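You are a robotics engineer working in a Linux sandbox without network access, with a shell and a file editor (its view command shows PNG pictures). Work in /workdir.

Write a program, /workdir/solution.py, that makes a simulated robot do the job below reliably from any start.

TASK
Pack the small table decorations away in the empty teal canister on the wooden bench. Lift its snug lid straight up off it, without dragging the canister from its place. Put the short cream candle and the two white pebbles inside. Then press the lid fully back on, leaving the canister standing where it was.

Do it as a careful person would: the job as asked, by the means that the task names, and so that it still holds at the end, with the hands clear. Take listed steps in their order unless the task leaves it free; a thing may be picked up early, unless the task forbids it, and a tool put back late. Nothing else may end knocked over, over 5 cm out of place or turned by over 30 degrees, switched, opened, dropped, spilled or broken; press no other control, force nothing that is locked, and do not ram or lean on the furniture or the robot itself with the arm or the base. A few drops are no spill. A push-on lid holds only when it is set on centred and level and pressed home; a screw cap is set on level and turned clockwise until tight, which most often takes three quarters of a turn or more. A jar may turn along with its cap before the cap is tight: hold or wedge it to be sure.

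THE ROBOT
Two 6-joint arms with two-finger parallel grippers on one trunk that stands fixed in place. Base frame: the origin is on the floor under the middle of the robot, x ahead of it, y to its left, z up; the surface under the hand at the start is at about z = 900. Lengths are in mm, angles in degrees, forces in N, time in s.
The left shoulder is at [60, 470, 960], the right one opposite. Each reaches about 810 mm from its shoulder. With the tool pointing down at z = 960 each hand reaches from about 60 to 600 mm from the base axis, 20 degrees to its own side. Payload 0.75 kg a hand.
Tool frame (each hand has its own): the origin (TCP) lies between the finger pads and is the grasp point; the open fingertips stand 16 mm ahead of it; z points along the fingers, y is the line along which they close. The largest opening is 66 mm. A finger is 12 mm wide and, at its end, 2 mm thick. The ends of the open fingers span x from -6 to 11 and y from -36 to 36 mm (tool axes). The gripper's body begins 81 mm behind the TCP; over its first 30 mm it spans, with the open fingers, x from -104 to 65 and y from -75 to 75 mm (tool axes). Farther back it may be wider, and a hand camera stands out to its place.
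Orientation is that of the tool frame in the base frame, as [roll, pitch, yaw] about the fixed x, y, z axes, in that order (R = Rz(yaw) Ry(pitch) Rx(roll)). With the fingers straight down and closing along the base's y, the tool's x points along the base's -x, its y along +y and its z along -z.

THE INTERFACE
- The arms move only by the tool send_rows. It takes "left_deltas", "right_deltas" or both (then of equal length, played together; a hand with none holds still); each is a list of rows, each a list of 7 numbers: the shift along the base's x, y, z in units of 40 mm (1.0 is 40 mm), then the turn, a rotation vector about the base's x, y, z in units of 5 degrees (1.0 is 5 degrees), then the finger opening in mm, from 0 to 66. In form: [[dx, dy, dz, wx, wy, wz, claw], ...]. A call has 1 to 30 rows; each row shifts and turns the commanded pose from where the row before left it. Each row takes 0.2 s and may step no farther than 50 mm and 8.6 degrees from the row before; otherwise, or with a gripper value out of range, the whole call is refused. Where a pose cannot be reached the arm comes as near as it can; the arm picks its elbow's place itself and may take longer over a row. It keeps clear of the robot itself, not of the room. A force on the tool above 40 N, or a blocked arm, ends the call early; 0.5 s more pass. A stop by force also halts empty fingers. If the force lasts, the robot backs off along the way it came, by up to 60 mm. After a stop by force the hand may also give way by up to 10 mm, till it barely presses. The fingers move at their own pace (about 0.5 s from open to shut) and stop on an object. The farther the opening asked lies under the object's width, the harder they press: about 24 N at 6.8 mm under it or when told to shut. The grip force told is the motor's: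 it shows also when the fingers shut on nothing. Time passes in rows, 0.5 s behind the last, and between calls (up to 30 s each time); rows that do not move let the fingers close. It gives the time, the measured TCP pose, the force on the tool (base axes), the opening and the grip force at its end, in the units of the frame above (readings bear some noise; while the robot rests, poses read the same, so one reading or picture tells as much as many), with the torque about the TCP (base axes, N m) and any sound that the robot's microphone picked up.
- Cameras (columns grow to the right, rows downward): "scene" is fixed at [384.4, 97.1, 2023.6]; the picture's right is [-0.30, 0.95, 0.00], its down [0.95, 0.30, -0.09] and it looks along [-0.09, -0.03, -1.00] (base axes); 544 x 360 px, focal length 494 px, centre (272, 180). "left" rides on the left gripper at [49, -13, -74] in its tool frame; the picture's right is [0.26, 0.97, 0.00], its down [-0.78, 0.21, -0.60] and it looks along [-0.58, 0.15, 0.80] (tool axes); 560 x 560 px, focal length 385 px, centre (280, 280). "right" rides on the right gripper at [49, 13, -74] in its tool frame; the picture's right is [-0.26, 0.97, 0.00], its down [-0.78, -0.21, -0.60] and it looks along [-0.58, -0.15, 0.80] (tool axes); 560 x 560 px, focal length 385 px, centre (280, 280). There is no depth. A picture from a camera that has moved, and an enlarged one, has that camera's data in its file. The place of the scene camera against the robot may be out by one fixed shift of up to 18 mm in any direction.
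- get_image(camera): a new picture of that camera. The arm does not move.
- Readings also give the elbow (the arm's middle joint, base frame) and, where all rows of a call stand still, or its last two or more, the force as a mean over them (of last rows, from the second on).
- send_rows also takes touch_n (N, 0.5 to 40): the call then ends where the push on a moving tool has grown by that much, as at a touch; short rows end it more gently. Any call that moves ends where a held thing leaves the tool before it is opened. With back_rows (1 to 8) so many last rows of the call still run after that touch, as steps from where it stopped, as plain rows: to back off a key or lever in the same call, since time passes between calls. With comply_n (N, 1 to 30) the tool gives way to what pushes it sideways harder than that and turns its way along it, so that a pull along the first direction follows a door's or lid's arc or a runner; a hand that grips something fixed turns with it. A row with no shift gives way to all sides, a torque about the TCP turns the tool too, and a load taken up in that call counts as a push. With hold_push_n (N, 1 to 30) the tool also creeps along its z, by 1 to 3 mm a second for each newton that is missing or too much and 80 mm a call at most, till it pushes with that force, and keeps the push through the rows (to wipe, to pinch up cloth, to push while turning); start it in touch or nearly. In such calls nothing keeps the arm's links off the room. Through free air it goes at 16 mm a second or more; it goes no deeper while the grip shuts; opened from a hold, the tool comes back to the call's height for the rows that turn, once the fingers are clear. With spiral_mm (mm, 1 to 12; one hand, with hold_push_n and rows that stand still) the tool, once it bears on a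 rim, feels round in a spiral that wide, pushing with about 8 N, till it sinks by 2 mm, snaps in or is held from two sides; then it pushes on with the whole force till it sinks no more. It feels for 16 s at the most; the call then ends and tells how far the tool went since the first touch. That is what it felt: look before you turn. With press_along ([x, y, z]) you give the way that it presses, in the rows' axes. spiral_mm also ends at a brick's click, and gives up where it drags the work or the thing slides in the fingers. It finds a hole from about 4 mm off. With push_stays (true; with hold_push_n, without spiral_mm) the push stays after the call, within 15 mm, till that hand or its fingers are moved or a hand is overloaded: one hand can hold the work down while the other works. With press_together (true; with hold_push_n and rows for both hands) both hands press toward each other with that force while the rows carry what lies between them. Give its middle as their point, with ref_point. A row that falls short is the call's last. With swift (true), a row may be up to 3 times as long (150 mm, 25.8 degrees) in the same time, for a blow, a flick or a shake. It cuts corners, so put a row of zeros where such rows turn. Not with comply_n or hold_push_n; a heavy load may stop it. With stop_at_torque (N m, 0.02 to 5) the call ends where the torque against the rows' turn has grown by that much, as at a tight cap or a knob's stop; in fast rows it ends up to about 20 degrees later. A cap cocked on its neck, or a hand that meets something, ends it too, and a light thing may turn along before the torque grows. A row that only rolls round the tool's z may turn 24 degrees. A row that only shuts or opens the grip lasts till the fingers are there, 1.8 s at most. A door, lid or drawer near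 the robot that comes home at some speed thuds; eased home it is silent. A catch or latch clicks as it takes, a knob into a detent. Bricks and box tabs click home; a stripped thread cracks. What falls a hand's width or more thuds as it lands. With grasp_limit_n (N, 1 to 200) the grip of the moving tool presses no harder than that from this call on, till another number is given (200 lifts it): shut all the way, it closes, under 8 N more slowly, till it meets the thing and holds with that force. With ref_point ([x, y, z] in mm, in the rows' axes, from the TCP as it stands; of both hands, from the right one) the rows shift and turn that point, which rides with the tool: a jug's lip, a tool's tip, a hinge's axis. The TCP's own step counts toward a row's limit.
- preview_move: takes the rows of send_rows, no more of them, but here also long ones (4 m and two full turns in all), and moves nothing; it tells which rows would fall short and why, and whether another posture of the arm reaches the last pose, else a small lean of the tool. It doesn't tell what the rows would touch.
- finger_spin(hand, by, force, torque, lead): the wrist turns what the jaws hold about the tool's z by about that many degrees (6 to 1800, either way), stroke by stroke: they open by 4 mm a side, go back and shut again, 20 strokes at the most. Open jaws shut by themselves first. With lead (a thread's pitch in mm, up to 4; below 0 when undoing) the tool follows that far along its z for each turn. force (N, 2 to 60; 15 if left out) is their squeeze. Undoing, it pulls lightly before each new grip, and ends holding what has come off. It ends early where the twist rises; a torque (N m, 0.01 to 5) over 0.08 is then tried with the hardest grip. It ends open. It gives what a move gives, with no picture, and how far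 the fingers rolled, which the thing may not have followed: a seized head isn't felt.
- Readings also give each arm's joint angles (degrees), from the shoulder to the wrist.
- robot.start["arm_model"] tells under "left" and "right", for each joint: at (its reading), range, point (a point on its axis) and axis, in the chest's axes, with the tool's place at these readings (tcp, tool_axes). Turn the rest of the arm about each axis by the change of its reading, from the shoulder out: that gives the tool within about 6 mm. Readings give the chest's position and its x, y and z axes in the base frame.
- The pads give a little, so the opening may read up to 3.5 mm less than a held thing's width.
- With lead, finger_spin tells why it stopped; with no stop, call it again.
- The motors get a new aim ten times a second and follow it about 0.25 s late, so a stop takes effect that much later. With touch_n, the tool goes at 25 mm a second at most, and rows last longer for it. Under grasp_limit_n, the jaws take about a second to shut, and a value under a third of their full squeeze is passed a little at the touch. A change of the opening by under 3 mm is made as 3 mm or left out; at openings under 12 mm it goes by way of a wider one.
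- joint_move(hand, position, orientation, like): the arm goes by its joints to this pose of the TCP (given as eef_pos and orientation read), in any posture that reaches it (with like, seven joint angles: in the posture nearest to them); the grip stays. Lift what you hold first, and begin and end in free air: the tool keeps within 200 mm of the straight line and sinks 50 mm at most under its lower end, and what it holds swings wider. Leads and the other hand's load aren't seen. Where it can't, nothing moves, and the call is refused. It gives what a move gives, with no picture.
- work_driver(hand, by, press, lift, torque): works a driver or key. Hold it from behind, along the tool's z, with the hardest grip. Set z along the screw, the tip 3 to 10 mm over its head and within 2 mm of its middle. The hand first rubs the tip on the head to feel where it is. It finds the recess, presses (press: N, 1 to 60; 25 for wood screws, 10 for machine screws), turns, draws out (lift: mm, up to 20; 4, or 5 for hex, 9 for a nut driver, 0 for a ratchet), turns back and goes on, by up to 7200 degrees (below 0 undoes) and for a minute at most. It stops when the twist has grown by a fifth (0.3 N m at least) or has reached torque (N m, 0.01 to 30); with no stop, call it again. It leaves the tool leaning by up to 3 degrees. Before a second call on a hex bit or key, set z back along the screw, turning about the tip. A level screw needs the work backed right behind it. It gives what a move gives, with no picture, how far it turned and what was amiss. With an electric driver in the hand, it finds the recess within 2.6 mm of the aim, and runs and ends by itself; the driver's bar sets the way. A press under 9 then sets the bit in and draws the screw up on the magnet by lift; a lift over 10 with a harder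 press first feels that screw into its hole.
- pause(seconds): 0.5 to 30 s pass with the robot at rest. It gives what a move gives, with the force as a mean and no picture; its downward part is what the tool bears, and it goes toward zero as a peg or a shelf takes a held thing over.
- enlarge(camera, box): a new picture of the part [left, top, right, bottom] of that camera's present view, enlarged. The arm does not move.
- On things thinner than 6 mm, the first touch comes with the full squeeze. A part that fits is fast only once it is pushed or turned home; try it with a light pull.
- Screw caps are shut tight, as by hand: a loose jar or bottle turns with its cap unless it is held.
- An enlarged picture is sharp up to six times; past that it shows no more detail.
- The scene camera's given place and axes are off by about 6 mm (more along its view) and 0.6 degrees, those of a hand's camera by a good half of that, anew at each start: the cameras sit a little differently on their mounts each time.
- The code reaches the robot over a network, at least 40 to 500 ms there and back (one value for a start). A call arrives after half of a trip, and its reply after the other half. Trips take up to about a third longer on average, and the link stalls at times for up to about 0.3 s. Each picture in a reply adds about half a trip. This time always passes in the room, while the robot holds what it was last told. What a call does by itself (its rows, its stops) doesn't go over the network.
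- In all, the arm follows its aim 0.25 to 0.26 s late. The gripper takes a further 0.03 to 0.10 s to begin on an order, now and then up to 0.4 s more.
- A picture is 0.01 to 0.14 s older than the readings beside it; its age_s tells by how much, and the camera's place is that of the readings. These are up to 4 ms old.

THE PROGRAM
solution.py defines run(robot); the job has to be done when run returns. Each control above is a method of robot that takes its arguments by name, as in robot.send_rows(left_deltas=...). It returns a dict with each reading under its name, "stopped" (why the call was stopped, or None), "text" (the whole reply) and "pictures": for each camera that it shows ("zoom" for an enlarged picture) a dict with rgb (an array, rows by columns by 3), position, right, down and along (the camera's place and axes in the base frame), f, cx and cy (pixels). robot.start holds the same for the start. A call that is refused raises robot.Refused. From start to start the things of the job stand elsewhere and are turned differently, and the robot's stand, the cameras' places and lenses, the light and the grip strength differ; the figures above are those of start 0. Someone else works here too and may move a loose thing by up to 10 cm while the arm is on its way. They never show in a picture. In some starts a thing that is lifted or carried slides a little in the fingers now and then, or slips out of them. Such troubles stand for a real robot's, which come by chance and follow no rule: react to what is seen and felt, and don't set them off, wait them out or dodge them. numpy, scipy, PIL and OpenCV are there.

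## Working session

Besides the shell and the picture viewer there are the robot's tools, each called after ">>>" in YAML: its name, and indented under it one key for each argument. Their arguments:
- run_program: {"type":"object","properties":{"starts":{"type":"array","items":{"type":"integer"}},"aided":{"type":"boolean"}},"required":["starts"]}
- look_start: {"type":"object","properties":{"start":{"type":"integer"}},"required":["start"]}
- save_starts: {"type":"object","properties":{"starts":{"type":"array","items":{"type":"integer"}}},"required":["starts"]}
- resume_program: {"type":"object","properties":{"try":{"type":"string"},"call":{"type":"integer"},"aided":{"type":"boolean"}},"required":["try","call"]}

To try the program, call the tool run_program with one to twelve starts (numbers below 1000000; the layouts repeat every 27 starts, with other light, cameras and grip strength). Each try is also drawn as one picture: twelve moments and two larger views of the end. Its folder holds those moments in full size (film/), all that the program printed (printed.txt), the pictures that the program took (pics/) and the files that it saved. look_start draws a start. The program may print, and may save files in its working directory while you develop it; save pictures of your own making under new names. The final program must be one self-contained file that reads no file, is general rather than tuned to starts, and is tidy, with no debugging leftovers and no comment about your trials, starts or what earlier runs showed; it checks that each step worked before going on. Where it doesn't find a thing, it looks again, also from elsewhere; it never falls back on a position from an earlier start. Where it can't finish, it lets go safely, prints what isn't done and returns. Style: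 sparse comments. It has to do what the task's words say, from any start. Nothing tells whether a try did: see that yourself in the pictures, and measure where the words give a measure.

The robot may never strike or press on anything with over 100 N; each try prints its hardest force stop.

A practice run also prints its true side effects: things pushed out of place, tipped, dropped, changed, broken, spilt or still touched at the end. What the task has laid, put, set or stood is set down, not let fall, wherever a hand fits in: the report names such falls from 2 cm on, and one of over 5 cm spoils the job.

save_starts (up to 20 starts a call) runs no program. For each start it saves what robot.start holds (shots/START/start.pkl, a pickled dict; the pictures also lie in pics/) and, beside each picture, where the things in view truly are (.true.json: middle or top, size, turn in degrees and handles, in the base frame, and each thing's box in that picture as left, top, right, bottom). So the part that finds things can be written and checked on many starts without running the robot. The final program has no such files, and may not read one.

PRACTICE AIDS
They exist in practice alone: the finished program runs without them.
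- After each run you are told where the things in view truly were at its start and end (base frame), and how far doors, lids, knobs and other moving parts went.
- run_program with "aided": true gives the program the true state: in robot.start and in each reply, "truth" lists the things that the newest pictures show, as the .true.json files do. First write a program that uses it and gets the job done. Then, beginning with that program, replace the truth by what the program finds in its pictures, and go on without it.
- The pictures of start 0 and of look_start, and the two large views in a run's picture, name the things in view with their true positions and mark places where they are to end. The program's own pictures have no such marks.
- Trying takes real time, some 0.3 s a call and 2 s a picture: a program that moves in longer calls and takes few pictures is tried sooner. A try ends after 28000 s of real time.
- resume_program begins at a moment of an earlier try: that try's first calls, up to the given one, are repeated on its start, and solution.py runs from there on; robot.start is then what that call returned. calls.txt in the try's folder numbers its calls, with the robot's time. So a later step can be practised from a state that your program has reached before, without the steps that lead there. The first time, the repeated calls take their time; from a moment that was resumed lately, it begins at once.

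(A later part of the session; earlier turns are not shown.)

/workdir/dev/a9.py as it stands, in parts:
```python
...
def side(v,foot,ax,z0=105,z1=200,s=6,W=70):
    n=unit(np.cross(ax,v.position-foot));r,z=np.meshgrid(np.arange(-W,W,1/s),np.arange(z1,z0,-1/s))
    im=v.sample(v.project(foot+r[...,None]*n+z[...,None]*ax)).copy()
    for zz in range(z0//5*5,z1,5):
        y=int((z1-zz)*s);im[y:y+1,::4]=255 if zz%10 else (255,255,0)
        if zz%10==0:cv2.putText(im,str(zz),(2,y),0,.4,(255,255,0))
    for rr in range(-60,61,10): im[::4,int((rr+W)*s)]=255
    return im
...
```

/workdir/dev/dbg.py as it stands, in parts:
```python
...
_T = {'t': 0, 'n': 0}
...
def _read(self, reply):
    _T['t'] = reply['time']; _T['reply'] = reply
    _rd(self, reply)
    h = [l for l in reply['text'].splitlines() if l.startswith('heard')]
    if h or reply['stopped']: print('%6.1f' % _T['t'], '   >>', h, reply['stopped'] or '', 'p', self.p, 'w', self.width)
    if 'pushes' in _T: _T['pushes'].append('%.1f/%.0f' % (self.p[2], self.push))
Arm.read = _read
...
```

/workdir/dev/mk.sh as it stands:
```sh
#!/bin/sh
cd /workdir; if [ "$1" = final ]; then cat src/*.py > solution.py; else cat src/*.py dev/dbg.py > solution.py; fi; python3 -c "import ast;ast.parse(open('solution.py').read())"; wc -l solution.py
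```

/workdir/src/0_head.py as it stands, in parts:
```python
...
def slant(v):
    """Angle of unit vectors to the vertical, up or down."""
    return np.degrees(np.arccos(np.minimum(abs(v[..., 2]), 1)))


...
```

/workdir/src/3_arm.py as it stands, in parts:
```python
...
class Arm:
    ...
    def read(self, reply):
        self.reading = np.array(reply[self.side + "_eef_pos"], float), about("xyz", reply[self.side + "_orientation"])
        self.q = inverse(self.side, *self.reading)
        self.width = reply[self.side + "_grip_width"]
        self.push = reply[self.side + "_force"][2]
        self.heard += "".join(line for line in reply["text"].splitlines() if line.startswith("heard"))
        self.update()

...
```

```bash
cd /workdir; head -85 runs/015_start15/printed.txt | cut -c1-260
```

```text
   0.0 set_height [0.  0.  0.1]
   0.0 survey canister [ 344.  -126.3  900. ] m0.00 | lid [ 344.  -126.3 1021. ] m0.98 | candle [422.3  91.6 930. ] m1.00 | pebble [354.6  62.3 910.5] m1.00 yaw38 sz[37.1 25.2] | pebble [438.6 207.5 910.5] m1.00 yaw15 sz[35.5 29.3]
  13.3   sight#1 right lid [ 343.5 -126.9 1022.4] m1.00 d [-0.5 -0.6  1.4] reg[-10.9   5.8  -1.8]
  16.3   sight#2 right lid [ 343.2 -126.8 1023.2] m1.00 d [-0.3  0.1  0.8] reg[ 0.1 -0.7 -0.7]
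  27.2    lower to [ 344.9 -124.7 1072.8] off [-0.6 -0.  -0. ] 1097.3/11 1091.5/10 1083.7/10 1078.5/10 1072.8/9
  28.8    >> ['heard: pop']  p [ 344.8 -125.5 1072. ] w 19.6
  28.8 set_grip 0 -> 19.6 z1072.0
  31.0 pick right lid w19.6 c0.0 p[ 344.5 -126.7 1101.5] swing-0 lean0
  31.0 place c0.5 p[ 345.7 -315.2  948.8] swing-0 lean0
  35.9   held#3 lid [ 343.9 -318.   926.1] m1.00 dhold [ 1.  -0.3  0.3] tilt [ 0.   0.5 -0. ]  reg[ 0.9  0.1 -1.2]
  45.4    lower to [ 346.1 -314.7  947.7] off [ 0.4 -0.   3. ] 971.1/6 966.9/6 962.9/7 958.8/6 953.5/6 950.7/3 950.5/23 950.7/3
  48.0 set_grip 38 -> 37.5 z950.8
  53.3 survey canister [ 344.1 -127.1  900. ] m1.00 | lid [ 345.8 -316.2  900. ] m1.00 | candle [422.4  91.6 930. ] m1.00 | pebble [354.6  62.3 910.5] m1.00 yaw38 sz[37.  25.1] | pebble [438.7 207.4 910.5] m1.00 yaw15 sz[35.4 29.2]
  66.8   sight#4 right candle [422.3  93.  930. ] m0.94 d [-0.1  1.5  0. ] reg[-0.8  1.8 -0.6]
  69.6   sight#5 right candle [422.   92.7 930. ] m0.77 d [-0.3 -0.3  0. ] reg[0.3 0.4 0.1]
  83.2    lower to [419.9  89.4 962.2] off [ 0.2 -0.3 -0.6] 986.5/-4 975.2/-6 971.0/-6 965.7/-6 961.6/-4
  84.9 set_grip 0 -> 42.6 z962.2
  87.1 pick right candle w42.6 c0.0 p[420.5  91.6 980.3] swing0 lean36
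  87.1   held#6 candle [421.7  93.  948.8] m0.96 dhold [-0.1 -0.2 -0.8] tilt [-0.1 -0.8  0.1]  reg[-0.3 -0.4 -0.1]
  87.1 way_in c8.0 p[ 363.5 -135.9 1026.3] swing-72 lean36 item[ 21.7 -10.1  94.9]
  94.5   sight#7 right canister [ 342.2 -126.7  903.3] m1.00 d [-1.9  0.4  3.3] reg[-0.6  0.6 -0.5]
  94.5 way_in c8.4 p[ 361.6 -135.4 1029.6] swing-72 lean36 item[ 21.7 -10.   94.9]
 110.3    lower to [ 361.6 -135.4 1029.6] off [-0.8  0.3 -2.1] 1048.7/4 1045.8/4 1041.7/4 1038.1/3 1033.0/6 1027.5/3
 111.7 set_grip 50 -> 49.7 z1026.0
 113.3 set_grip 31 -> 30.6 z1025.8
 122.1 survey canister [ 344.6 -127.6  900. ] m0.95 | lid [ 345.8 -316.2  900. ] m1.00 | pebble [354.5  62.3 910.5] m1.00 yaw38 sz[36.9 25.1] | pebble [438.6 207.5 910.5] m1.00 yaw16 sz[35.3 29.3]
 127.9   sight#8 left pebble [439.9 207.9 910.5] m1.00 yaw4 sz[41. 31.] d [1.3 0.4 0. ] reg[-14.6  -7.3  -6. ]
 131.5   sight#9 left pebble [439.9 207.8 910.5] m1.00 yaw6 sz[41.  31.1] d [-0.1 -0.1  0. ] reg[ 0.1 -0.1  1. ]
 142.4    lower to [437.8 208.  921.2] off [ 0.1  0.7 -1.3] 943.0/5 936.3/1 931.4/0 926.1/6 919.9/6
 144.0 set_grip 0 -> 29.7 z918.9
 146.3 pick left pebble w29.7 c0.0 p[438.3 209.4 944.3] swing30 lean25
 146.3 place c1.1 p[324.9   1.7 918.8] swing-40 lean25
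 160.8    lower to [324.9   1.7 917.3] off [ 0.6  0.1 -0.2] 935.8/6 932.4/1 929.8/1 928.6/-0 924.3/4 920.8/-0 917.0/8
 163.4 set_grip 48 -> 47.6 z917.4
 180.5   sight#10 right pebble [330.5   2.1 908.6] m0.99 yaw87 sz[38.5 31.2] d [5.4 2.2 0. ] reg[ 0.  -0.2 -0.2]
 183.3   sight#11 right pebble [330.7   1.3 908.6] m1.00 yaw89 sz[39.  31.3] d [ 0.2 -0.8  0. ] reg[-0.   0.2 -0.1]
 193.3    lower to [331.3   3.  919.4] off [-0.9 -0.3 -1.1] 942.1/7 935.3/2 929.0/6 922.8/7 918.4/15
 194.9 set_grip 0 -> 29.4 z918.3
 197.1 pick right pebble w29.4 c0.0 p[331.6   2.2 937.6] swing10 lean4
 197.1 way_in c12.8 p[ 342.2 -102.3 1009.7] swing43 lean28 item[ -2.7  28.2 100.3]
 202.1   sight#12 right canister [ 343.5 -127.6  902.4] m0.87 d [-1.1  0.1  2.4] reg[-0.3 -1.3 -0.2]
 202.1 way_in c13.1 p[ 341.2 -104.  1011.2] swing43 lean24 item[-2.5 25.8 99.3]
 213.3    lower to [ 341.2 -104.  1011.2] off [-0.1 -0.2 -1.6] 1030.4/6 1024.6/4 1019.7/6 1014.1/6 1009.5/7
 214.9 set_grip 36 -> 36.3 z1008.3
 216.5 set_grip 17 -> 17.5 z1007.8
 224.9 survey canister [ 344.4 -127.3  900. ] m0.94 | lid [ 345.8 -316.2  900. ] m1.00 | pebble [354.6  62.2 910.5] m1.00 yaw38 sz[36.9 25.1]
 236.0   sight#13 right pebble [354.4  62.4 910.5] m1.00 yaw41 sz[40.6 26.2] d [-0.2  0.2  0. ] reg[ 0.  -0.1  0.1]
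 238.7   sight#14 right pebble [354.4  62.4 910.5] m1.00 yaw41 sz[40.8 26.2] d [ 0.1 -0.1  0. ] reg[0.1 0.  0.1]
 246.6    lower to [354.3  62.2 921.4] off [-1.9 -1.6  0.3] 942.4/6 936.9/-6 930.3/6 921.7/2
 248.2 set_grip 0 -> 25.5 z921.3
 250.5 pick right pebble w25.5 c0.0 p[353.1  60.9 938.4] swing-10 lean15
 250.5 way_in c11.6 p[ 342.1 -103.2 1000.8] swing43 lean28 item[-2.8 28.9 90.9]
 256.2   sight#15 right canister [ 343.7 -127.2  902.2] m0.95 d [-0.7  0.1  2.2] reg[ 0.  -0.1 -0. ]
 256.2 way_in c11.9 p[ 341.4 -103.2 1003.1] swing43 lean28 item[-2.8 28.9 90.9]
 267.4    lower to [ 341.4 -103.2 1003.1] off [ 0.1 -0.4 -2.7] 1021.8/7 1017.3/6 1012.4/6 1005.8/7 1000.4/7
 269.0 set_grip 32 -> 32.4 z997.8
 270.6 set_grip 13 -> 13.3 z997.5
 279.2 survey canister [ 344.5 -127.3  900. ] m0.92 | lid [ 345.9 -316.2  900. ] m1.00
 285.1   sight#16 right canister [ 343.4 -127.6  903.2] m1.00 d [-1.1 -0.3  3.2] reg[0.1 0.  0. ]
 287.5   sight#17 right canister [ 343.6 -127.2  903.3] m1.00 d [0.2 0.4 0.2] reg[ 0.   0.  -0.1]
 291.9   sight#18 right lid [ 345.5 -315.7  899.7] m1.00 d [-0.4  0.5 -0.3] reg[-0.  -0.2  0.1]
 294.8   sight#19 right lid [ 345.3 -316.2  900.7] m1.00 d [-0.2 -0.5  1. ] reg[ 0.1 -0.  -0.1]
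 303.5    lower to [ 347.3 -314.5  950.3] off [ 0.5 -0.2 -0.7] 972.3/7 966.7/6 960.5/7 955.5/8 949.6/8
 305.3 set_grip 0 -> 19.3 z949.0
 307.6 pick right lid w19.3 c0.0 p[ 347.8 -315.   977. ] swing10 lean0
 312.4   held#20 lid [ 345.2 -126.1 1055.2] m1.00 dhold [-0.3 -0.3  0.8] tilt [-0.   0.2 -0. ]  reg[ 0.2  0.2 -0.2]
 326.4    lower to [ 344.8 -125.3 1078.5] off [ 0.6  0.1 -4.7] 1091.3/9 1088.5/10 1086.4/9 1084.3/10 1080.7/9 1073.8/8
 339.7 set_grip 66 -> 66.0 z1076.3
Trying again: the lid did not snap on.
 346.4 survey canister [ 345.2 -127.2  900. ] m0.00 | lid [ 345.2 -127.2 1021. ] m0.96
 351.9   sight#21 right lid [ 344.2 -128.1 1023.3] m0.85 d [-1.  -0.9  2.3] reg[-0.   0.1  0.2]
 354.7   sight#22 right lid [ 344.1 -127.5 1025.4] m1.00 d [-0.1  0.5  2.1] reg[ 0.   0.1 -0.1]
 365.5    lower to [ 345.8 -125.5 1075. ] off [ 0.  -0.8  0.1] 1097.0/12 1092.1/10 1086.5/11 1080.3/10 1075.1/10
 367.1 set_grip 0 -> 19.3 z1075.2
 369.4 pick right lid w19.3 c0.0 p[ 344.4 -127.3 1104.1] swing-0 lean0
 369.4 place c0.5 p[ 346.9 -316.3  949.9] swing0 lean0
 374.3   held#23 lid [ 344.9 -318.8  926.7] m1.00 dhold [-0.3 -0.2  1.6] tilt [-0.3  0.4  0. ]  reg[-0.1 -0.   0. ]
 385.6    lower to [ 346.1 -316.2  950. ] off [0.6 0.1 1.7] 974.1/6 970.4/8 967.1/6 963.8/6 960.3/6 955.3/6 952.2/1 951.4/16 951.5/4 951.7/13
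 388.2 set_grip 37 -> 37.5 z951.7
 393.5 survey canister [ 344.5 -128.   900. ] m0.98 | lid [ 346.  -316.7  900. ] m1.00
 399.5   sight#24 right canister [ 343.3 -128.7  902.7] m1.00 d [-1.2 -0.7  2.7] reg[0.  0.  0.1]
 401.8   sight#25 right canister [ 343.6 -128.2  903. ] m1.00 d [0.3 0.5 0.3] reg[ 0.  0. -0.]
 406.1   sight#26 right lid [ 345.6 -315.7  899.4] m1.00 d [-0.4  1.  -0.6] reg[-0.1 -0.2  0.1]
 408.8   sight#27 right lid [ 345.6 -316.7  900.4] m1.00 d [ 0.  -1.1  0.9] reg[-0.  0.  0.]
 418.8    lower to [ 347.7 -315.1  950. ] off [-0.9  0.1 -2.6] 972.2/7 964.0/7 959.2/6 952.8/7 947.3/7
```

View /workdir/runs/015_start15/film.png

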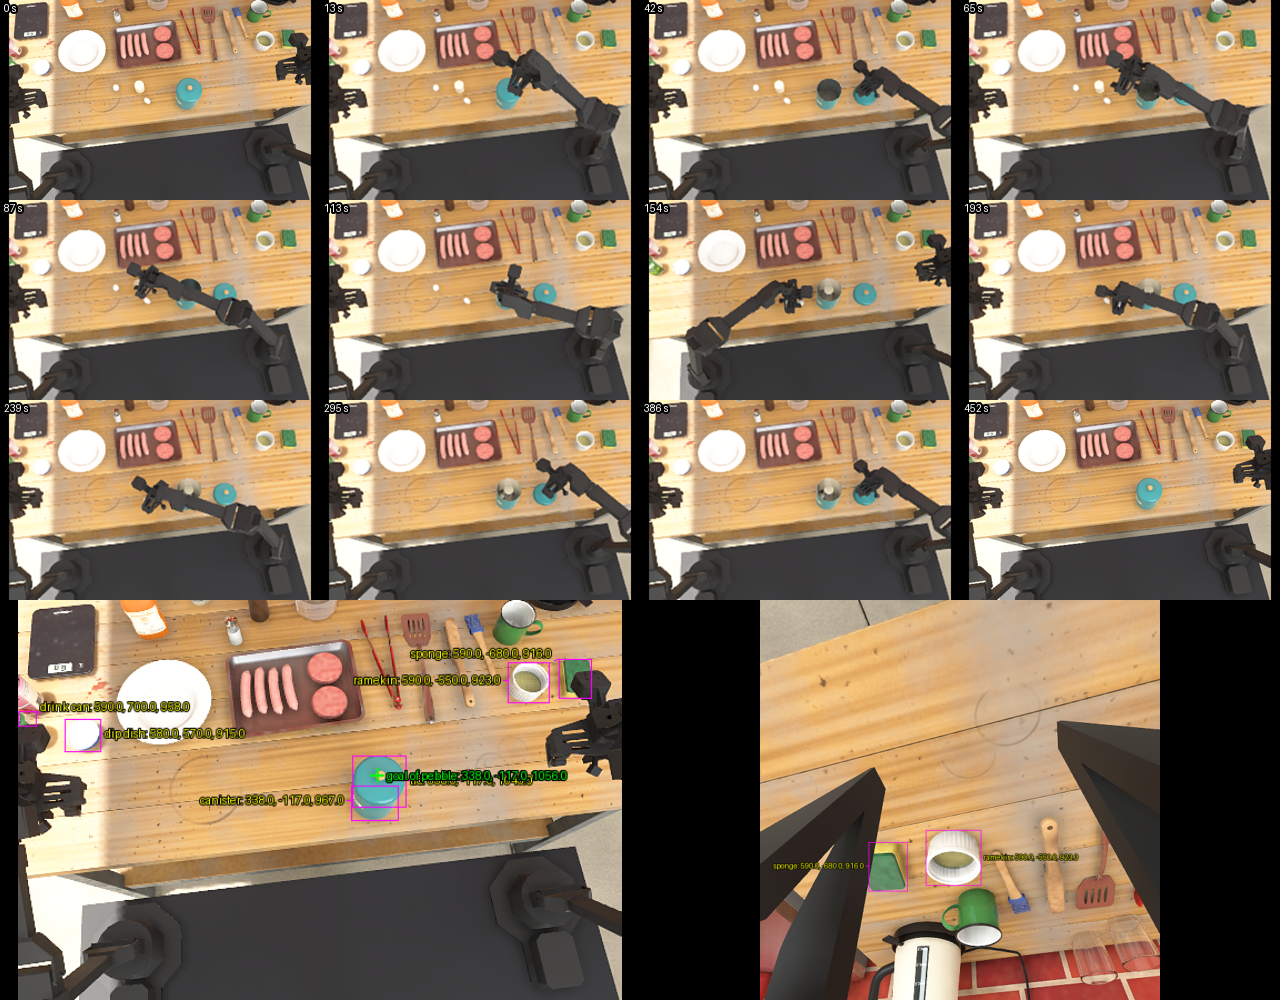

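```bash
cd /workdir; grep -n "" runs/015_start15/calls.txt | sed -n '1,3p'| cut -c1-200; awk '{print}' runs/015_start15/calls.txt | sed -n '178,215p' | cut -c1-250; echo; sed -n '262,280p' runs/015_start15/calls.txt | cut -c1-250
```

```text
1:1 0.2 s get_image
2:2 1.2 s enlarge
3:3 1.7 s enlarge
178 305.3 s send_rows
179 307.6 s send_rows
180 312.4 s send_rows
181 312.8 s get_image
182 315.2 s send_rows
183 316.2 s send_rows
184 317.2 s send_rows
185 318.2 s send_rows
186 319.3 s send_rows
187 320.3 s send_rows
188 321.3 s send_rows
189 322.3 s send_rows
190 323.3 s send_rows
191 324.4 s send_rows
192 325.4 s send_rows
193 326.4 s send_rows
194 327.4 s send_rows
195 328.4 s send_rows
196 329.4 s send_rows
197 330.5 s send_rows
198 331.5 s send_rows
199 332.5 s send_rows
200 333.5 s send_rows
201 334.8 s send_rows
202 335.8 s send_rows
203 336.8 s send_rows
204 337.9 s send_rows
205 339.7 s send_rows
206 341.8 s send_rows
207 346.4 s send_rows
208 346.8 s get_image
209 351.9 s send_rows
210 352.2 s get_image
211 354.7 s send_rows
212 355.0 s get_image
213 357.4 s send_rows
214 358.4 s send_rows
215 359.4 s send_rows

262 431.2 s send_rows
263 432.2 s send_rows
264 433.2 s send_rows
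265 434.3 s send_rows
266 435.4 s send_rows
267 436.4 s send_rows
268 437.4 s send_rows
269 438.4 s send_rows
270 439.4 s send_rows
271 440.4 s send_rows
272 441.5 s send_rows
273 442.5 s send_rows
274 444.1 s send_rows
275 446.1 s send_rows
276 446.4 s get_image
277 451.9 s send_rows
```

```bash
cd /workdir; python3 - <<'E'
s=open('dev/dbg.py').read()
s=s.replace("""    if 'pushes' in _T:""","""    open('trace.txt', 'a').write('%6.1f %s p%s F%s w%.1f lean%.1f slack%s strain%s %s\\n' % (_T['t'], self.side[0], self.p, np.array(reply[self.side + '_force']), self.width, slant(self.axes[:, 2]), self.slack, self.strain, h or ''))
    if 'pushes' in _T:""")
open('dev/dbg.py','w').write(s)
E
dev/mk.sh
```

```text
1207 solution.py
```

>>> run_program:
  starts: [12,0,3,8]
  aided: true

```text
start 12: the program ran to its end; ended at 480 s after 286 calls; force stops 0; side effects: none; picture: runs/016_start12/film.png
truly, at the start (base frame, mm): canister middle [299.0, -142.0, 967.0], turned 6.0 degrees; candle middle [378.0, 123.0, 934.0], turned -109.0 degrees; pebble middle [470.0, 69.0, 910.0], turned -119.0 degrees; pebble middle [356.0, 192.0, 911.0], turned -176.0 degrees; lid middle [299.0, -142.0, 1043.0], turned 6.0 degrees; fifth drink can ring pull middle [595.0, 652.0, 1014.0], turned to -0.0 degrees (shut 0.0, open 100.0); dip dish middle [580.0, 520.0, 915.0], turned -90.0 degrees; drink can middle [590.0, 650.0, 958.0], turned -70.0 degrees; ramekin middle [590.0, -600.0, 923.0], turned -90.0 degrees
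truly, at the end (base frame, mm): canister middle [302.0, -144.0, 967.0], turned 5.0 degrees; lid middle [302.0, -144.0, 1043.0], turned 4.0 degrees; dip dish middle [580.0, 520.0, 915.0], turned -90.0 degrees; fifth drink can ring pull middle [595.0, 652.0, 1014.0], turned to -0.0 degrees (shut 0.0, open 100.0); drink can middle [590.0, 650.0, 958.0], turned -70.0 degrees; ramekin middle [590.0, -600.0, 923.0], turned -90.0 degrees
truly, parts that move: fifth drink can ring pull turns from 0 (shut) to 100 (open) degrees: -0 at the start, -0 to -0 on the way, -0 at the end; sixth drink can ring pull turns from 0 (shut) to 100 (open) degrees: -0 at the start, -0 to -0 on the way, -0 at the end
ht pebble w24.1 c0.0 p[305.3  15.7 946.6] swing40 lean10
 304.4 way_in c11.4 p[ 282.3 -118.5  997.2] swing42 lean36 item[-2.7 29.8 88.7]
 310.1   sight#17 right canister [ 283.7 -147.9  902.6] m1.00 d [-1.1 -2.1  2.6] reg[-0.  -0.1  0.3]
 310.1 way_in c11.8 p[ 275.2 -124.7  998. ] swing57 lean32 item[-9.2 25.  86.7]
 321.6    lower to [ 275.2 -124.7  998. ] off [-0.6 -0.2 -1.7] 1015.8/7 1011.0/4 1005.7/6 1000.6/7 996.3/8
 323.1 set_grip 31 -> 30.6 z995.8
 324.6 set_grip 12 -> 11.6 z995.6
 363.2 survey canister [ 288.1 -147.9  900. ] m0.65 | lid [ 327.2 -336.3  900. ] m1.00
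 367.4   sight#18 right canister [ 286.7 -149.3  903.7] m1.00 d [-1.4 -1.4  3.7] reg[ 0.1  0.1 -0.1]
 369.5   sight#19 right canister [ 287.2 -148.9  903.1] m1.00 d [ 0.5  0.3 -0.5] reg[-0.  0. -0.]
 373.6   sight#20 right lid [ 327.  -335.8  899.2] m1.00 d [-0.2  0.5 -0.8] reg[-0.1 -0.2  0.1]
 376.0   sight#21 right lid [ 327.  -336.4  900.4] m1.00 d [-0.1 -0.7  1.2] reg[-0.2  0.  -0.1]
 384.9    lower to [ 329.4 -335.4  950. ] off [ 0.4 -0.2 -1.2] 972.6/7 965.0/6 959.7/7 953.8/8 948.8/6
 386.3 set_grip 0 -> 19.8 z947.5
 388.5 pick right lid w19.8 c0.0 p[ 329.9 -336.5  973.3] swing0 lean-0
 390.7    >> [] stopped in row 5 (right hand): the held thing left the tool; the commanded pose is now the measured one p [ 330.8 -336.5 1047.2] w 0.0
Trying again: the lid slipped out of the fingers.
 424.2 survey canister [ 288.  -148.1  900. ] m0.71 | lid [ 329.9 -340.1  900. ] m1.00
 428.4   sight#22 right canister [ 286.8 -149.5  903.4] m1.00 d [-1.2 -1.5  3.4] reg[ 0.  0. -0.]
 430.6   sight#23 right canister [ 287.1 -148.8  904. ] m1.00 d [0.3 0.7 0.6] reg[ 0.   0.  -0.1]
 434.8   sight#24 right lid [ 329.8 -339.5  899.4] m1.00 d [-0.1  0.6 -0.6] reg[-0.1 -0.1  0. ]
 437.5   sight#25 right lid [ 329.4 -340.1  900.2] m1.00 d [-0.4 -0.6  0.8] reg[-0. -0. -0.]
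 447.3    lower to [ 331.8 -339.1  949.8] off [-0.3  0.4 -1.1] 971.7/6 965.2/7 958.7/7 954.2/8 948.6/7
 448.9 set_grip 0 -> 20.0 z947.9
 451.0 pick right lid w20.0 c0.0 p[ 332.  -340.6  973.5] swing0 lean-1
 456.0   held#26 lid [ 288.  -147.5 1058.8] m1.00 dhold [-0.3 -0.3  0.5] tilt [0.2 0.3 0. ]  reg[ 0.2  0.2 -0.2]
 468.3    lower to [ 288.1 -147.1 1078.2] off [ 0.3  0.2 -2.5] 1094.4/9 1090.2/9 1087.2/9 1082.7/9 1079.5/8 1075.7/7
 470.1    >> ['heard: snap']  p [ 288.2 -147.9 1071.1] w 20.0
 472.5 set_grip 66 -> 66.0 z1071.4
 474.6   sight#27 right lid [ 288.3 -148.2 1020.1] m0.97 d [ 0.7  0.6 -2.8] reg[-0.  -0.1  0.2]
END t 480.2 cpu 54

start 0: the program crashed; ended at 52 s after 35 calls; force stops 3, the hardest at 60 N; side effects: canister tipped; canister was pushed out of place; canister/cap is still touched; picture: runs/016_start0/film.png
truly, at the start (base frame, mm): canister middle [418.0, -47.0, 967.0], turned 51.0 degrees; candle middle [466.0, 338.0, 934.0], turned -105.0 degrees; pebble middle [391.0, 198.0, 910.0], turned 38.0 degrees; pebble middle [310.0, 74.0, 911.0], turned 123.0 degrees; ramekin middle [590.0, -500.0, 923.0], turned -90.0 degrees; dip dish middle [580.0, 620.0, 915.0], turned -90.0 degrees; sponge middle [590.0, -630.0, 916.0]; dinner plate middle [650.0, 420.0, 912.0], turned -90.0 degrees
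truly, at the end (base frame, mm): canister middle [456.0, -168.0, 953.0], turned -4.0 degrees; candle middle [466.0, 338.0, 934.0], turned -105.0 degrees; pebble middle [391.0, 198.0, 910.0], turned 38.0 degrees; pebble middle [310.0, 74.0, 911.0], turned 123.0 degrees; lid middle [422.0, -233.0, 1005.0], turned 36.0 degrees; turner middle [680.0, -250.0, 910.0], turned -3.0 degrees; tongs middle [705.0, -140.0, 915.0], turned 5.0 degrees; grill brush middle [670.0, -340.0, 920.0], turned 0.0 degrees; beef patty middle [602.0, 5.0, 913.0], turned -90.0 degrees; ramekin middle [590.0, -500.0, 923.0], turned -90.0 degrees; pastry brush middle [720.0, -420.0, 906.0], turned 6.0 degrees; beef patty middle [702.0, 5.0, 913.0], turned -40.0 degrees; meat tray middle [650.0, 90.0, 912.0], turned -88.0 degrees; sausage middle [656.0, 102.0, 916.0]; dinner plate middle [650.0, 420.0, 912.0], turned -90.0 degrees; enamel mug middle [750.0, -510.0, 940.0], turned -120.0 degrees
call last):
  File "solution.py", line 1128, in run
    job.do()
    ~~~~~~^^
  File "solution.py", line 886, in do
    self.let_go()
    ~~~~~~~~~~~^^
  File "solution.py", line 984, in let_go
    self.put_down(arm, self.plan.place(arm, arm.load.p, lambda thing: apart(thing.p, arm.load.p) / 50))
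    ~~~~~~~~~~~~~^^^^^^^^^^^^^^^^^^^^^^^^^^^^^^^^^^^^^^^^^^^^^^^^^^^^^^^^^^^^^^^^^^^^^^^^^^^^^^^^^^^^^^
  File "solution.py", line 1019, in put_down
    self.travel(arm, place.p + UP * 24, place.axes)
    ~~~~~~~~~~~^^^^^^^^^^^^^^^^^^^^^^^^^^^^^^^^^^^^
  File "solution.py", line 971, in travel
    arm.follow(self.plan.route(arm, p, axes))
    ~~~~~~~~~~^^^^^^^^^^^^^^^^^^^^^^^^^^^^^^^
  File "solution.py", line 614, in follow
    self.drive(aims)
    ~~~~~~~~~~^^^^^^
  File "solution.py", line 602, in drive
    raise Setback(f"the {self.side} arm was stopped: {reply['stopped']}")
<run_path>.Setback: the right arm was stopped: stopped in row 4 (right hand): the force on the tool passed its limit at 50 N (the readings are from after the stop); the commanded pose is now the measured one

During handling of the above exception, another exception occurred:

Traceback (most recent call last):
  File "solution.py", line 1206, in run
    _run(robot)
    ~~~~^^^^^^^
  File "solution.py", line 1131, in run
    job.let_go()
    ~~~~~~~~~~^^
  File "solution.py", line 984, in let_go
    self.put_down(arm, self.plan.place(arm, arm.load.p, lambda thing: apart(thing.p, arm.load.p) / 50))
    ~~~~~~~~~~~~~^^^^^^^^^^^^^^^^^^^^^^^^^^^^^^^^^^^^^^^^^^^^^^^^^^^^^^^^^^^^^^^^^^^^^^^^^^^^^^^^^^^^^^
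  File "solution.py", line 1019, in put_down
    self.travel(arm, place.p + UP * 24, place.axes)
    ~~~~~~~~~~~^^^^^^^^^^^^^^^^^^^^^^^^^^^^^^^^^^^^
  File "solution.py", line 971, in travel
    arm.follow(self.plan.route(arm, p, axes))
    ~~~~~~~~~~^^^^^^^^^^^^^^^^^^^^^^^^^^^^^^^
  File "solution.py", line 614, in follow
    self.drive(aims)
    ~~~~~~~~~~^^^^^^
  File "solution.py", line 602, in drive
    raise Setback(f"the {self.side} arm was stopped: {reply['stopped']}")
<run_path>.Setback: the right arm was stopped: stopped in row 4 (right hand): the force on the tool passed its limit at 40 N (the readings are from after the stop); the commanded pose is now the measured one

start 3: the program crashed; ended at 41 s after 32 calls; force stops 3, the hardest at 54 N; side effects: canister tipped; canister was pushed out of place; canister/cap is still touched; picture: runs/016_start3/film.png
truly, at the start (base frame, mm): canister middle [415.0, -9.0, 967.0], turned 157.0 degrees; candle middle [388.0, 309.0, 934.0], turned 169.0 degrees; pebble middle [411.0, 238.0, 910.0], turned -39.0 degrees; pebble middle [420.0, 115.0, 911.0], turned -40.0 degrees; ramekin middle [590.0, -450.0, 923.0], turned -90.0 degrees; sponge middle [590.0, -580.0, 916.0]; dip dish middle [580.0, 670.0, 915.0], turned -90.0 degrees; dinner plate middle [650.0, 470.0, 912.0], turned -90.0 degrees
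truly, at the end (base frame, mm): canister middle [451.0, -130.0, 952.0], turned -178.0 degrees; candle middle [388.0, 309.0, 934.0], turned 169.0 degrees; pebble middle [411.0, 238.0, 910.0], turned -39.0 degrees; pebble middle [420.0, 115.0, 911.0], turned -40.0 degrees; lid middle [419.0, -190.0, 1004.0], turned 142.0 degrees; turner middle [680.0, -200.0, 910.0], turned -3.0 degrees; grill brush middle [670.0, -290.0, 920.0], turned 0.0 degrees; tongs middle [705.0, -90.0, 915.0], turned 5.0 degrees; ramekin middle [590.0, -450.0, 923.0], turned -90.0 degrees; beef patty middle [602.0, 55.0, 913.0], turned -90.0 degrees; pastry brush middle [720.0, -370.0, 906.0], turned 6.0 degrees; beef patty middle [702.0, 55.0, 913.0], turned -40.0 degrees; dip dish middle [580.0, 670.0, 915.0], turned -90.0 degrees; meat tray middle [650.0, 140.0, 912.0], turned -88.0 degrees; dinner plate middle [650.0, 470.0, 912.0], turned -90.0 degrees; sausage middle [656.0, 152.0, 916.0]
call last):
  File "solution.py", line 1128, in run
    job.do()
    ~~~~~~^^
  File "solution.py", line 886, in do
    self.let_go()
    ~~~~~~~~~~~^^
  File "solution.py", line 984, in let_go
    self.put_down(arm, self.plan.place(arm, arm.load.p, lambda thing: apart(thing.p, arm.load.p) / 50))
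    ~~~~~~~~~~~~~^^^^^^^^^^^^^^^^^^^^^^^^^^^^^^^^^^^^^^^^^^^^^^^^^^^^^^^^^^^^^^^^^^^^^^^^^^^^^^^^^^^^^^
  File "solution.py", line 1019, in put_down
    self.travel(arm, place.p + UP * 24, place.axes)
    ~~~~~~~~~~~^^^^^^^^^^^^^^^^^^^^^^^^^^^^^^^^^^^^
  File "solution.py", line 971, in travel
    arm.follow(self.plan.route(arm, p, axes))
    ~~~~~~~~~~^^^^^^^^^^^^^^^^^^^^^^^^^^^^^^^
  File "solution.py", line 614, in follow
    self.drive(aims)
    ~~~~~~~~~~^^^^^^
  File "solution.py", line 602, in drive
    raise Setback(f"the {self.side} arm was stopped: {reply['stopped']}")
<run_path>.Setback: the right arm was stopped: stopped in row 4 (right hand): the force on the tool passed its limit at 45 N (the readings are from after the stop); the commanded pose is now the measured one

During handling of the above exception, another exception occurred:

Traceback (most recent call last):
  File "solution.py", line 1206, in run
    _run(robot)
    ~~~~^^^^^^^
  File "solution.py", line 1131, in run
    job.let_go()
    ~~~~~~~~~~^^
  File "solution.py", line 984, in let_go
    self.put_down(arm, self.plan.place(arm, arm.load.p, lambda thing: apart(thing.p, arm.load.p) / 50))
    ~~~~~~~~~~~~~^^^^^^^^^^^^^^^^^^^^^^^^^^^^^^^^^^^^^^^^^^^^^^^^^^^^^^^^^^^^^^^^^^^^^^^^^^^^^^^^^^^^^^
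  File "solution.py", line 1019, in put_down
    self.travel(arm, place.p + UP * 24, place.axes)
    ~~~~~~~~~~~^^^^^^^^^^^^^^^^^^^^^^^^^^^^^^^^^^^^
  File "solution.py", line 971, in travel
    arm.follow(self.plan.route(arm, p, axes))
    ~~~~~~~~~~^^^^^^^^^^^^^^^^^^^^^^^^^^^^^^^
  File "solution.py", line 614, in follow
    self.drive(aims)
    ~~~~~~~~~~^^^^^^
  File "solution.py", line 602, in drive
    raise Setback(f"the {self.side} arm was stopped: {reply['stopped']}")
<run_path>.Setback: the right arm was stopped: stopped in row 4 (right hand): the force on the tool passed its limit at 49 N (the readings are from after the stop); the commanded pose is now the measured one

start 8: the program ran to its end; ended at 531 s after 373 calls; force stops 0; side effects: none; picture: runs/016_start8/film.png
truly, at the start (base frame, mm): canister middle [399.0, -59.0, 967.0], turned -176.0 degrees; candle middle [435.0, 152.0, 934.0], turned -84.0 degrees; pebble middle [501.0, 88.0, 910.0], turned 25.0 degrees; pebble middle [420.0, 301.0, 911.0], turned -71.0 degrees; lid middle [399.0, -59.0, 1043.0], turned -176.0 degrees
truly, at the end (base frame, mm): canister middle [399.0, -61.0, 967.0], turned -177.0 degrees; candle middle [398.0, -61.0, 938.0], turned -11.0 degrees; pebble middle [398.0, -25.0, 916.0], turned -164.0 degrees; pebble middle [427.0, -39.0, 919.0], turned -26.0 degrees; lid middle [399.0, -61.0, 1043.0], turned -155.0 degrees
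] m0.96 d [-0.9 -0.6  0.6] reg[0.1 0.1 0. ]
 392.4    lower to [ 442.2 -223.8  949.3] off [0.8 0.2 0.3] 970.3/7 965.4/8 959.3/7 953.4/4 949.6/6
 393.8 set_grip 0 -> 19.4 z949.2
 395.8 pick right lid w19.4 c0.0 p[ 443.3 -222.4  972.4] swing-10 lean20
 400.5   held#25 lid [ 390.6  -41.  1060.9] m0.91 dhold [-0.4 -0.5  0.1] tilt [-0.2  0.   0.1]  reg[0.  0.  0.1]
 410.6    lower to [ 388.9  -41.5 1079.1] off [-0.1 -0.7  1.7] 1092.1/10 1089.8/9 1088.5/9 1084.4/10 1080.9/9 1080.7/-4 1080.6/-5 1080.8/-12
 415.5 set_grip 66 -> 66.1 z1074.3
Trying again: the lid did not snap on.
 422.6 survey canister [389.3 -42.1 900. ] m0.00 | lid [ 389.3  -42.1 1021. ] m0.93
 428.6   sight#26 right lid [ 390.5  -41.3 1023.6] m0.97 d [1.1 0.8 2.6] reg[0. 0. 0.]
 431.2   sight#27 right lid [ 390.2  -41.  1023.9] m0.94 d [-0.3  0.2  0.3] reg[ 0. -0.  0.]
 441.8    lower to [ 389.5  -41.9 1073.7] off [-0.3 -0.3 -2.5] 1091.5/7 1087.5/8 1079.6/8 1076.7/7 1071.2/7
 443.2 set_grip 0 -> 19.7 z1070.6
 445.2 pick right lid w19.7 c0.0 p[ 389.5  -41.6 1093.8] swing0 lean19
 445.2 place c1.9 p[ 448.4 -232.8  946.8] swing0 lean20
 449.9   held#28 lid [ 449.9 -231.5  924.5] m0.91 dhold [-1.7  0.3  0.1] tilt [-1.6 -1.6  0.6]  reg[-0.  0.  0.]
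 458.4    lower to [ 447.5 -232.   944.8] off [0.5 0.1 1. ] 966.8/6 962.7/6 959.4/-4 955.7/6 950.7/7 946.8/-4 946.2/9 946.0/14 945.9/13
 460.6 set_grip 38 -> 37.7 z946.5
 480.2 survey canister [390.8 -42.4 900. ] m0.64 | lid [ 442.9 -227.2  900. ] m0.97
 485.5   sight#29 right canister [389.5 -42.4 903.2] m1.00 d [-1.3 -0.   3.2] reg[0. 0. 0.]
 487.5   sight#30 right canister [389.9 -41.8 902.9] m1.00 d [ 0.4  0.7 -0.3] reg[-0. -0.  0.]
 491.3   sight#31 right lid [ 443.6 -226.9  899.1] m0.94 d [ 0.8  0.3 -0.9] reg[ 0.   0.  -0.1]
 493.7   sight#32 right lid [ 442.7 -227.4  899.1] m0.95 d [-1.  -0.4 -0. ] reg[0.1 0.1 0.1]
 499.8    lower to [ 441.6 -227.8  949. ] off [0.3 0.6 0. ] 968.5/7 963.3/6 959.6/1 952.4/4 949.0/2
 501.2 set_grip 0 -> 19.7 z948.6
 503.3 pick right lid w19.7 c0.0 p[ 444.7 -226.3  972.7] swing-10 lean20
 508.0   held#33 lid [ 393.4  -39.9 1063.1] m0.89 dhold [-1.6 -0.6 -0. ] tilt [-0.  0.  0.]  reg[0.  0.  0.1]
 519.5    lower to [ 388.9  -42.  1077.9] off [-0.2  0.1 -3.8] 1094.7/11 1089.5/10 1086.3/9 1084.7/12 1081.8/6 1074.1/10
 520.3    >> ['heard: snap']  p [ 388.8  -42.4 1072. ] w 19.7
 522.7 set_grip 66 -> 65.8 z1072.5
 524.6   sight#34 right lid [ 389.9  -40.8 1022.4] m0.93 d [-0.2  0.6 -0.7] reg[ 0. -0.  0.]
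END t 531.0 cpu 54
```

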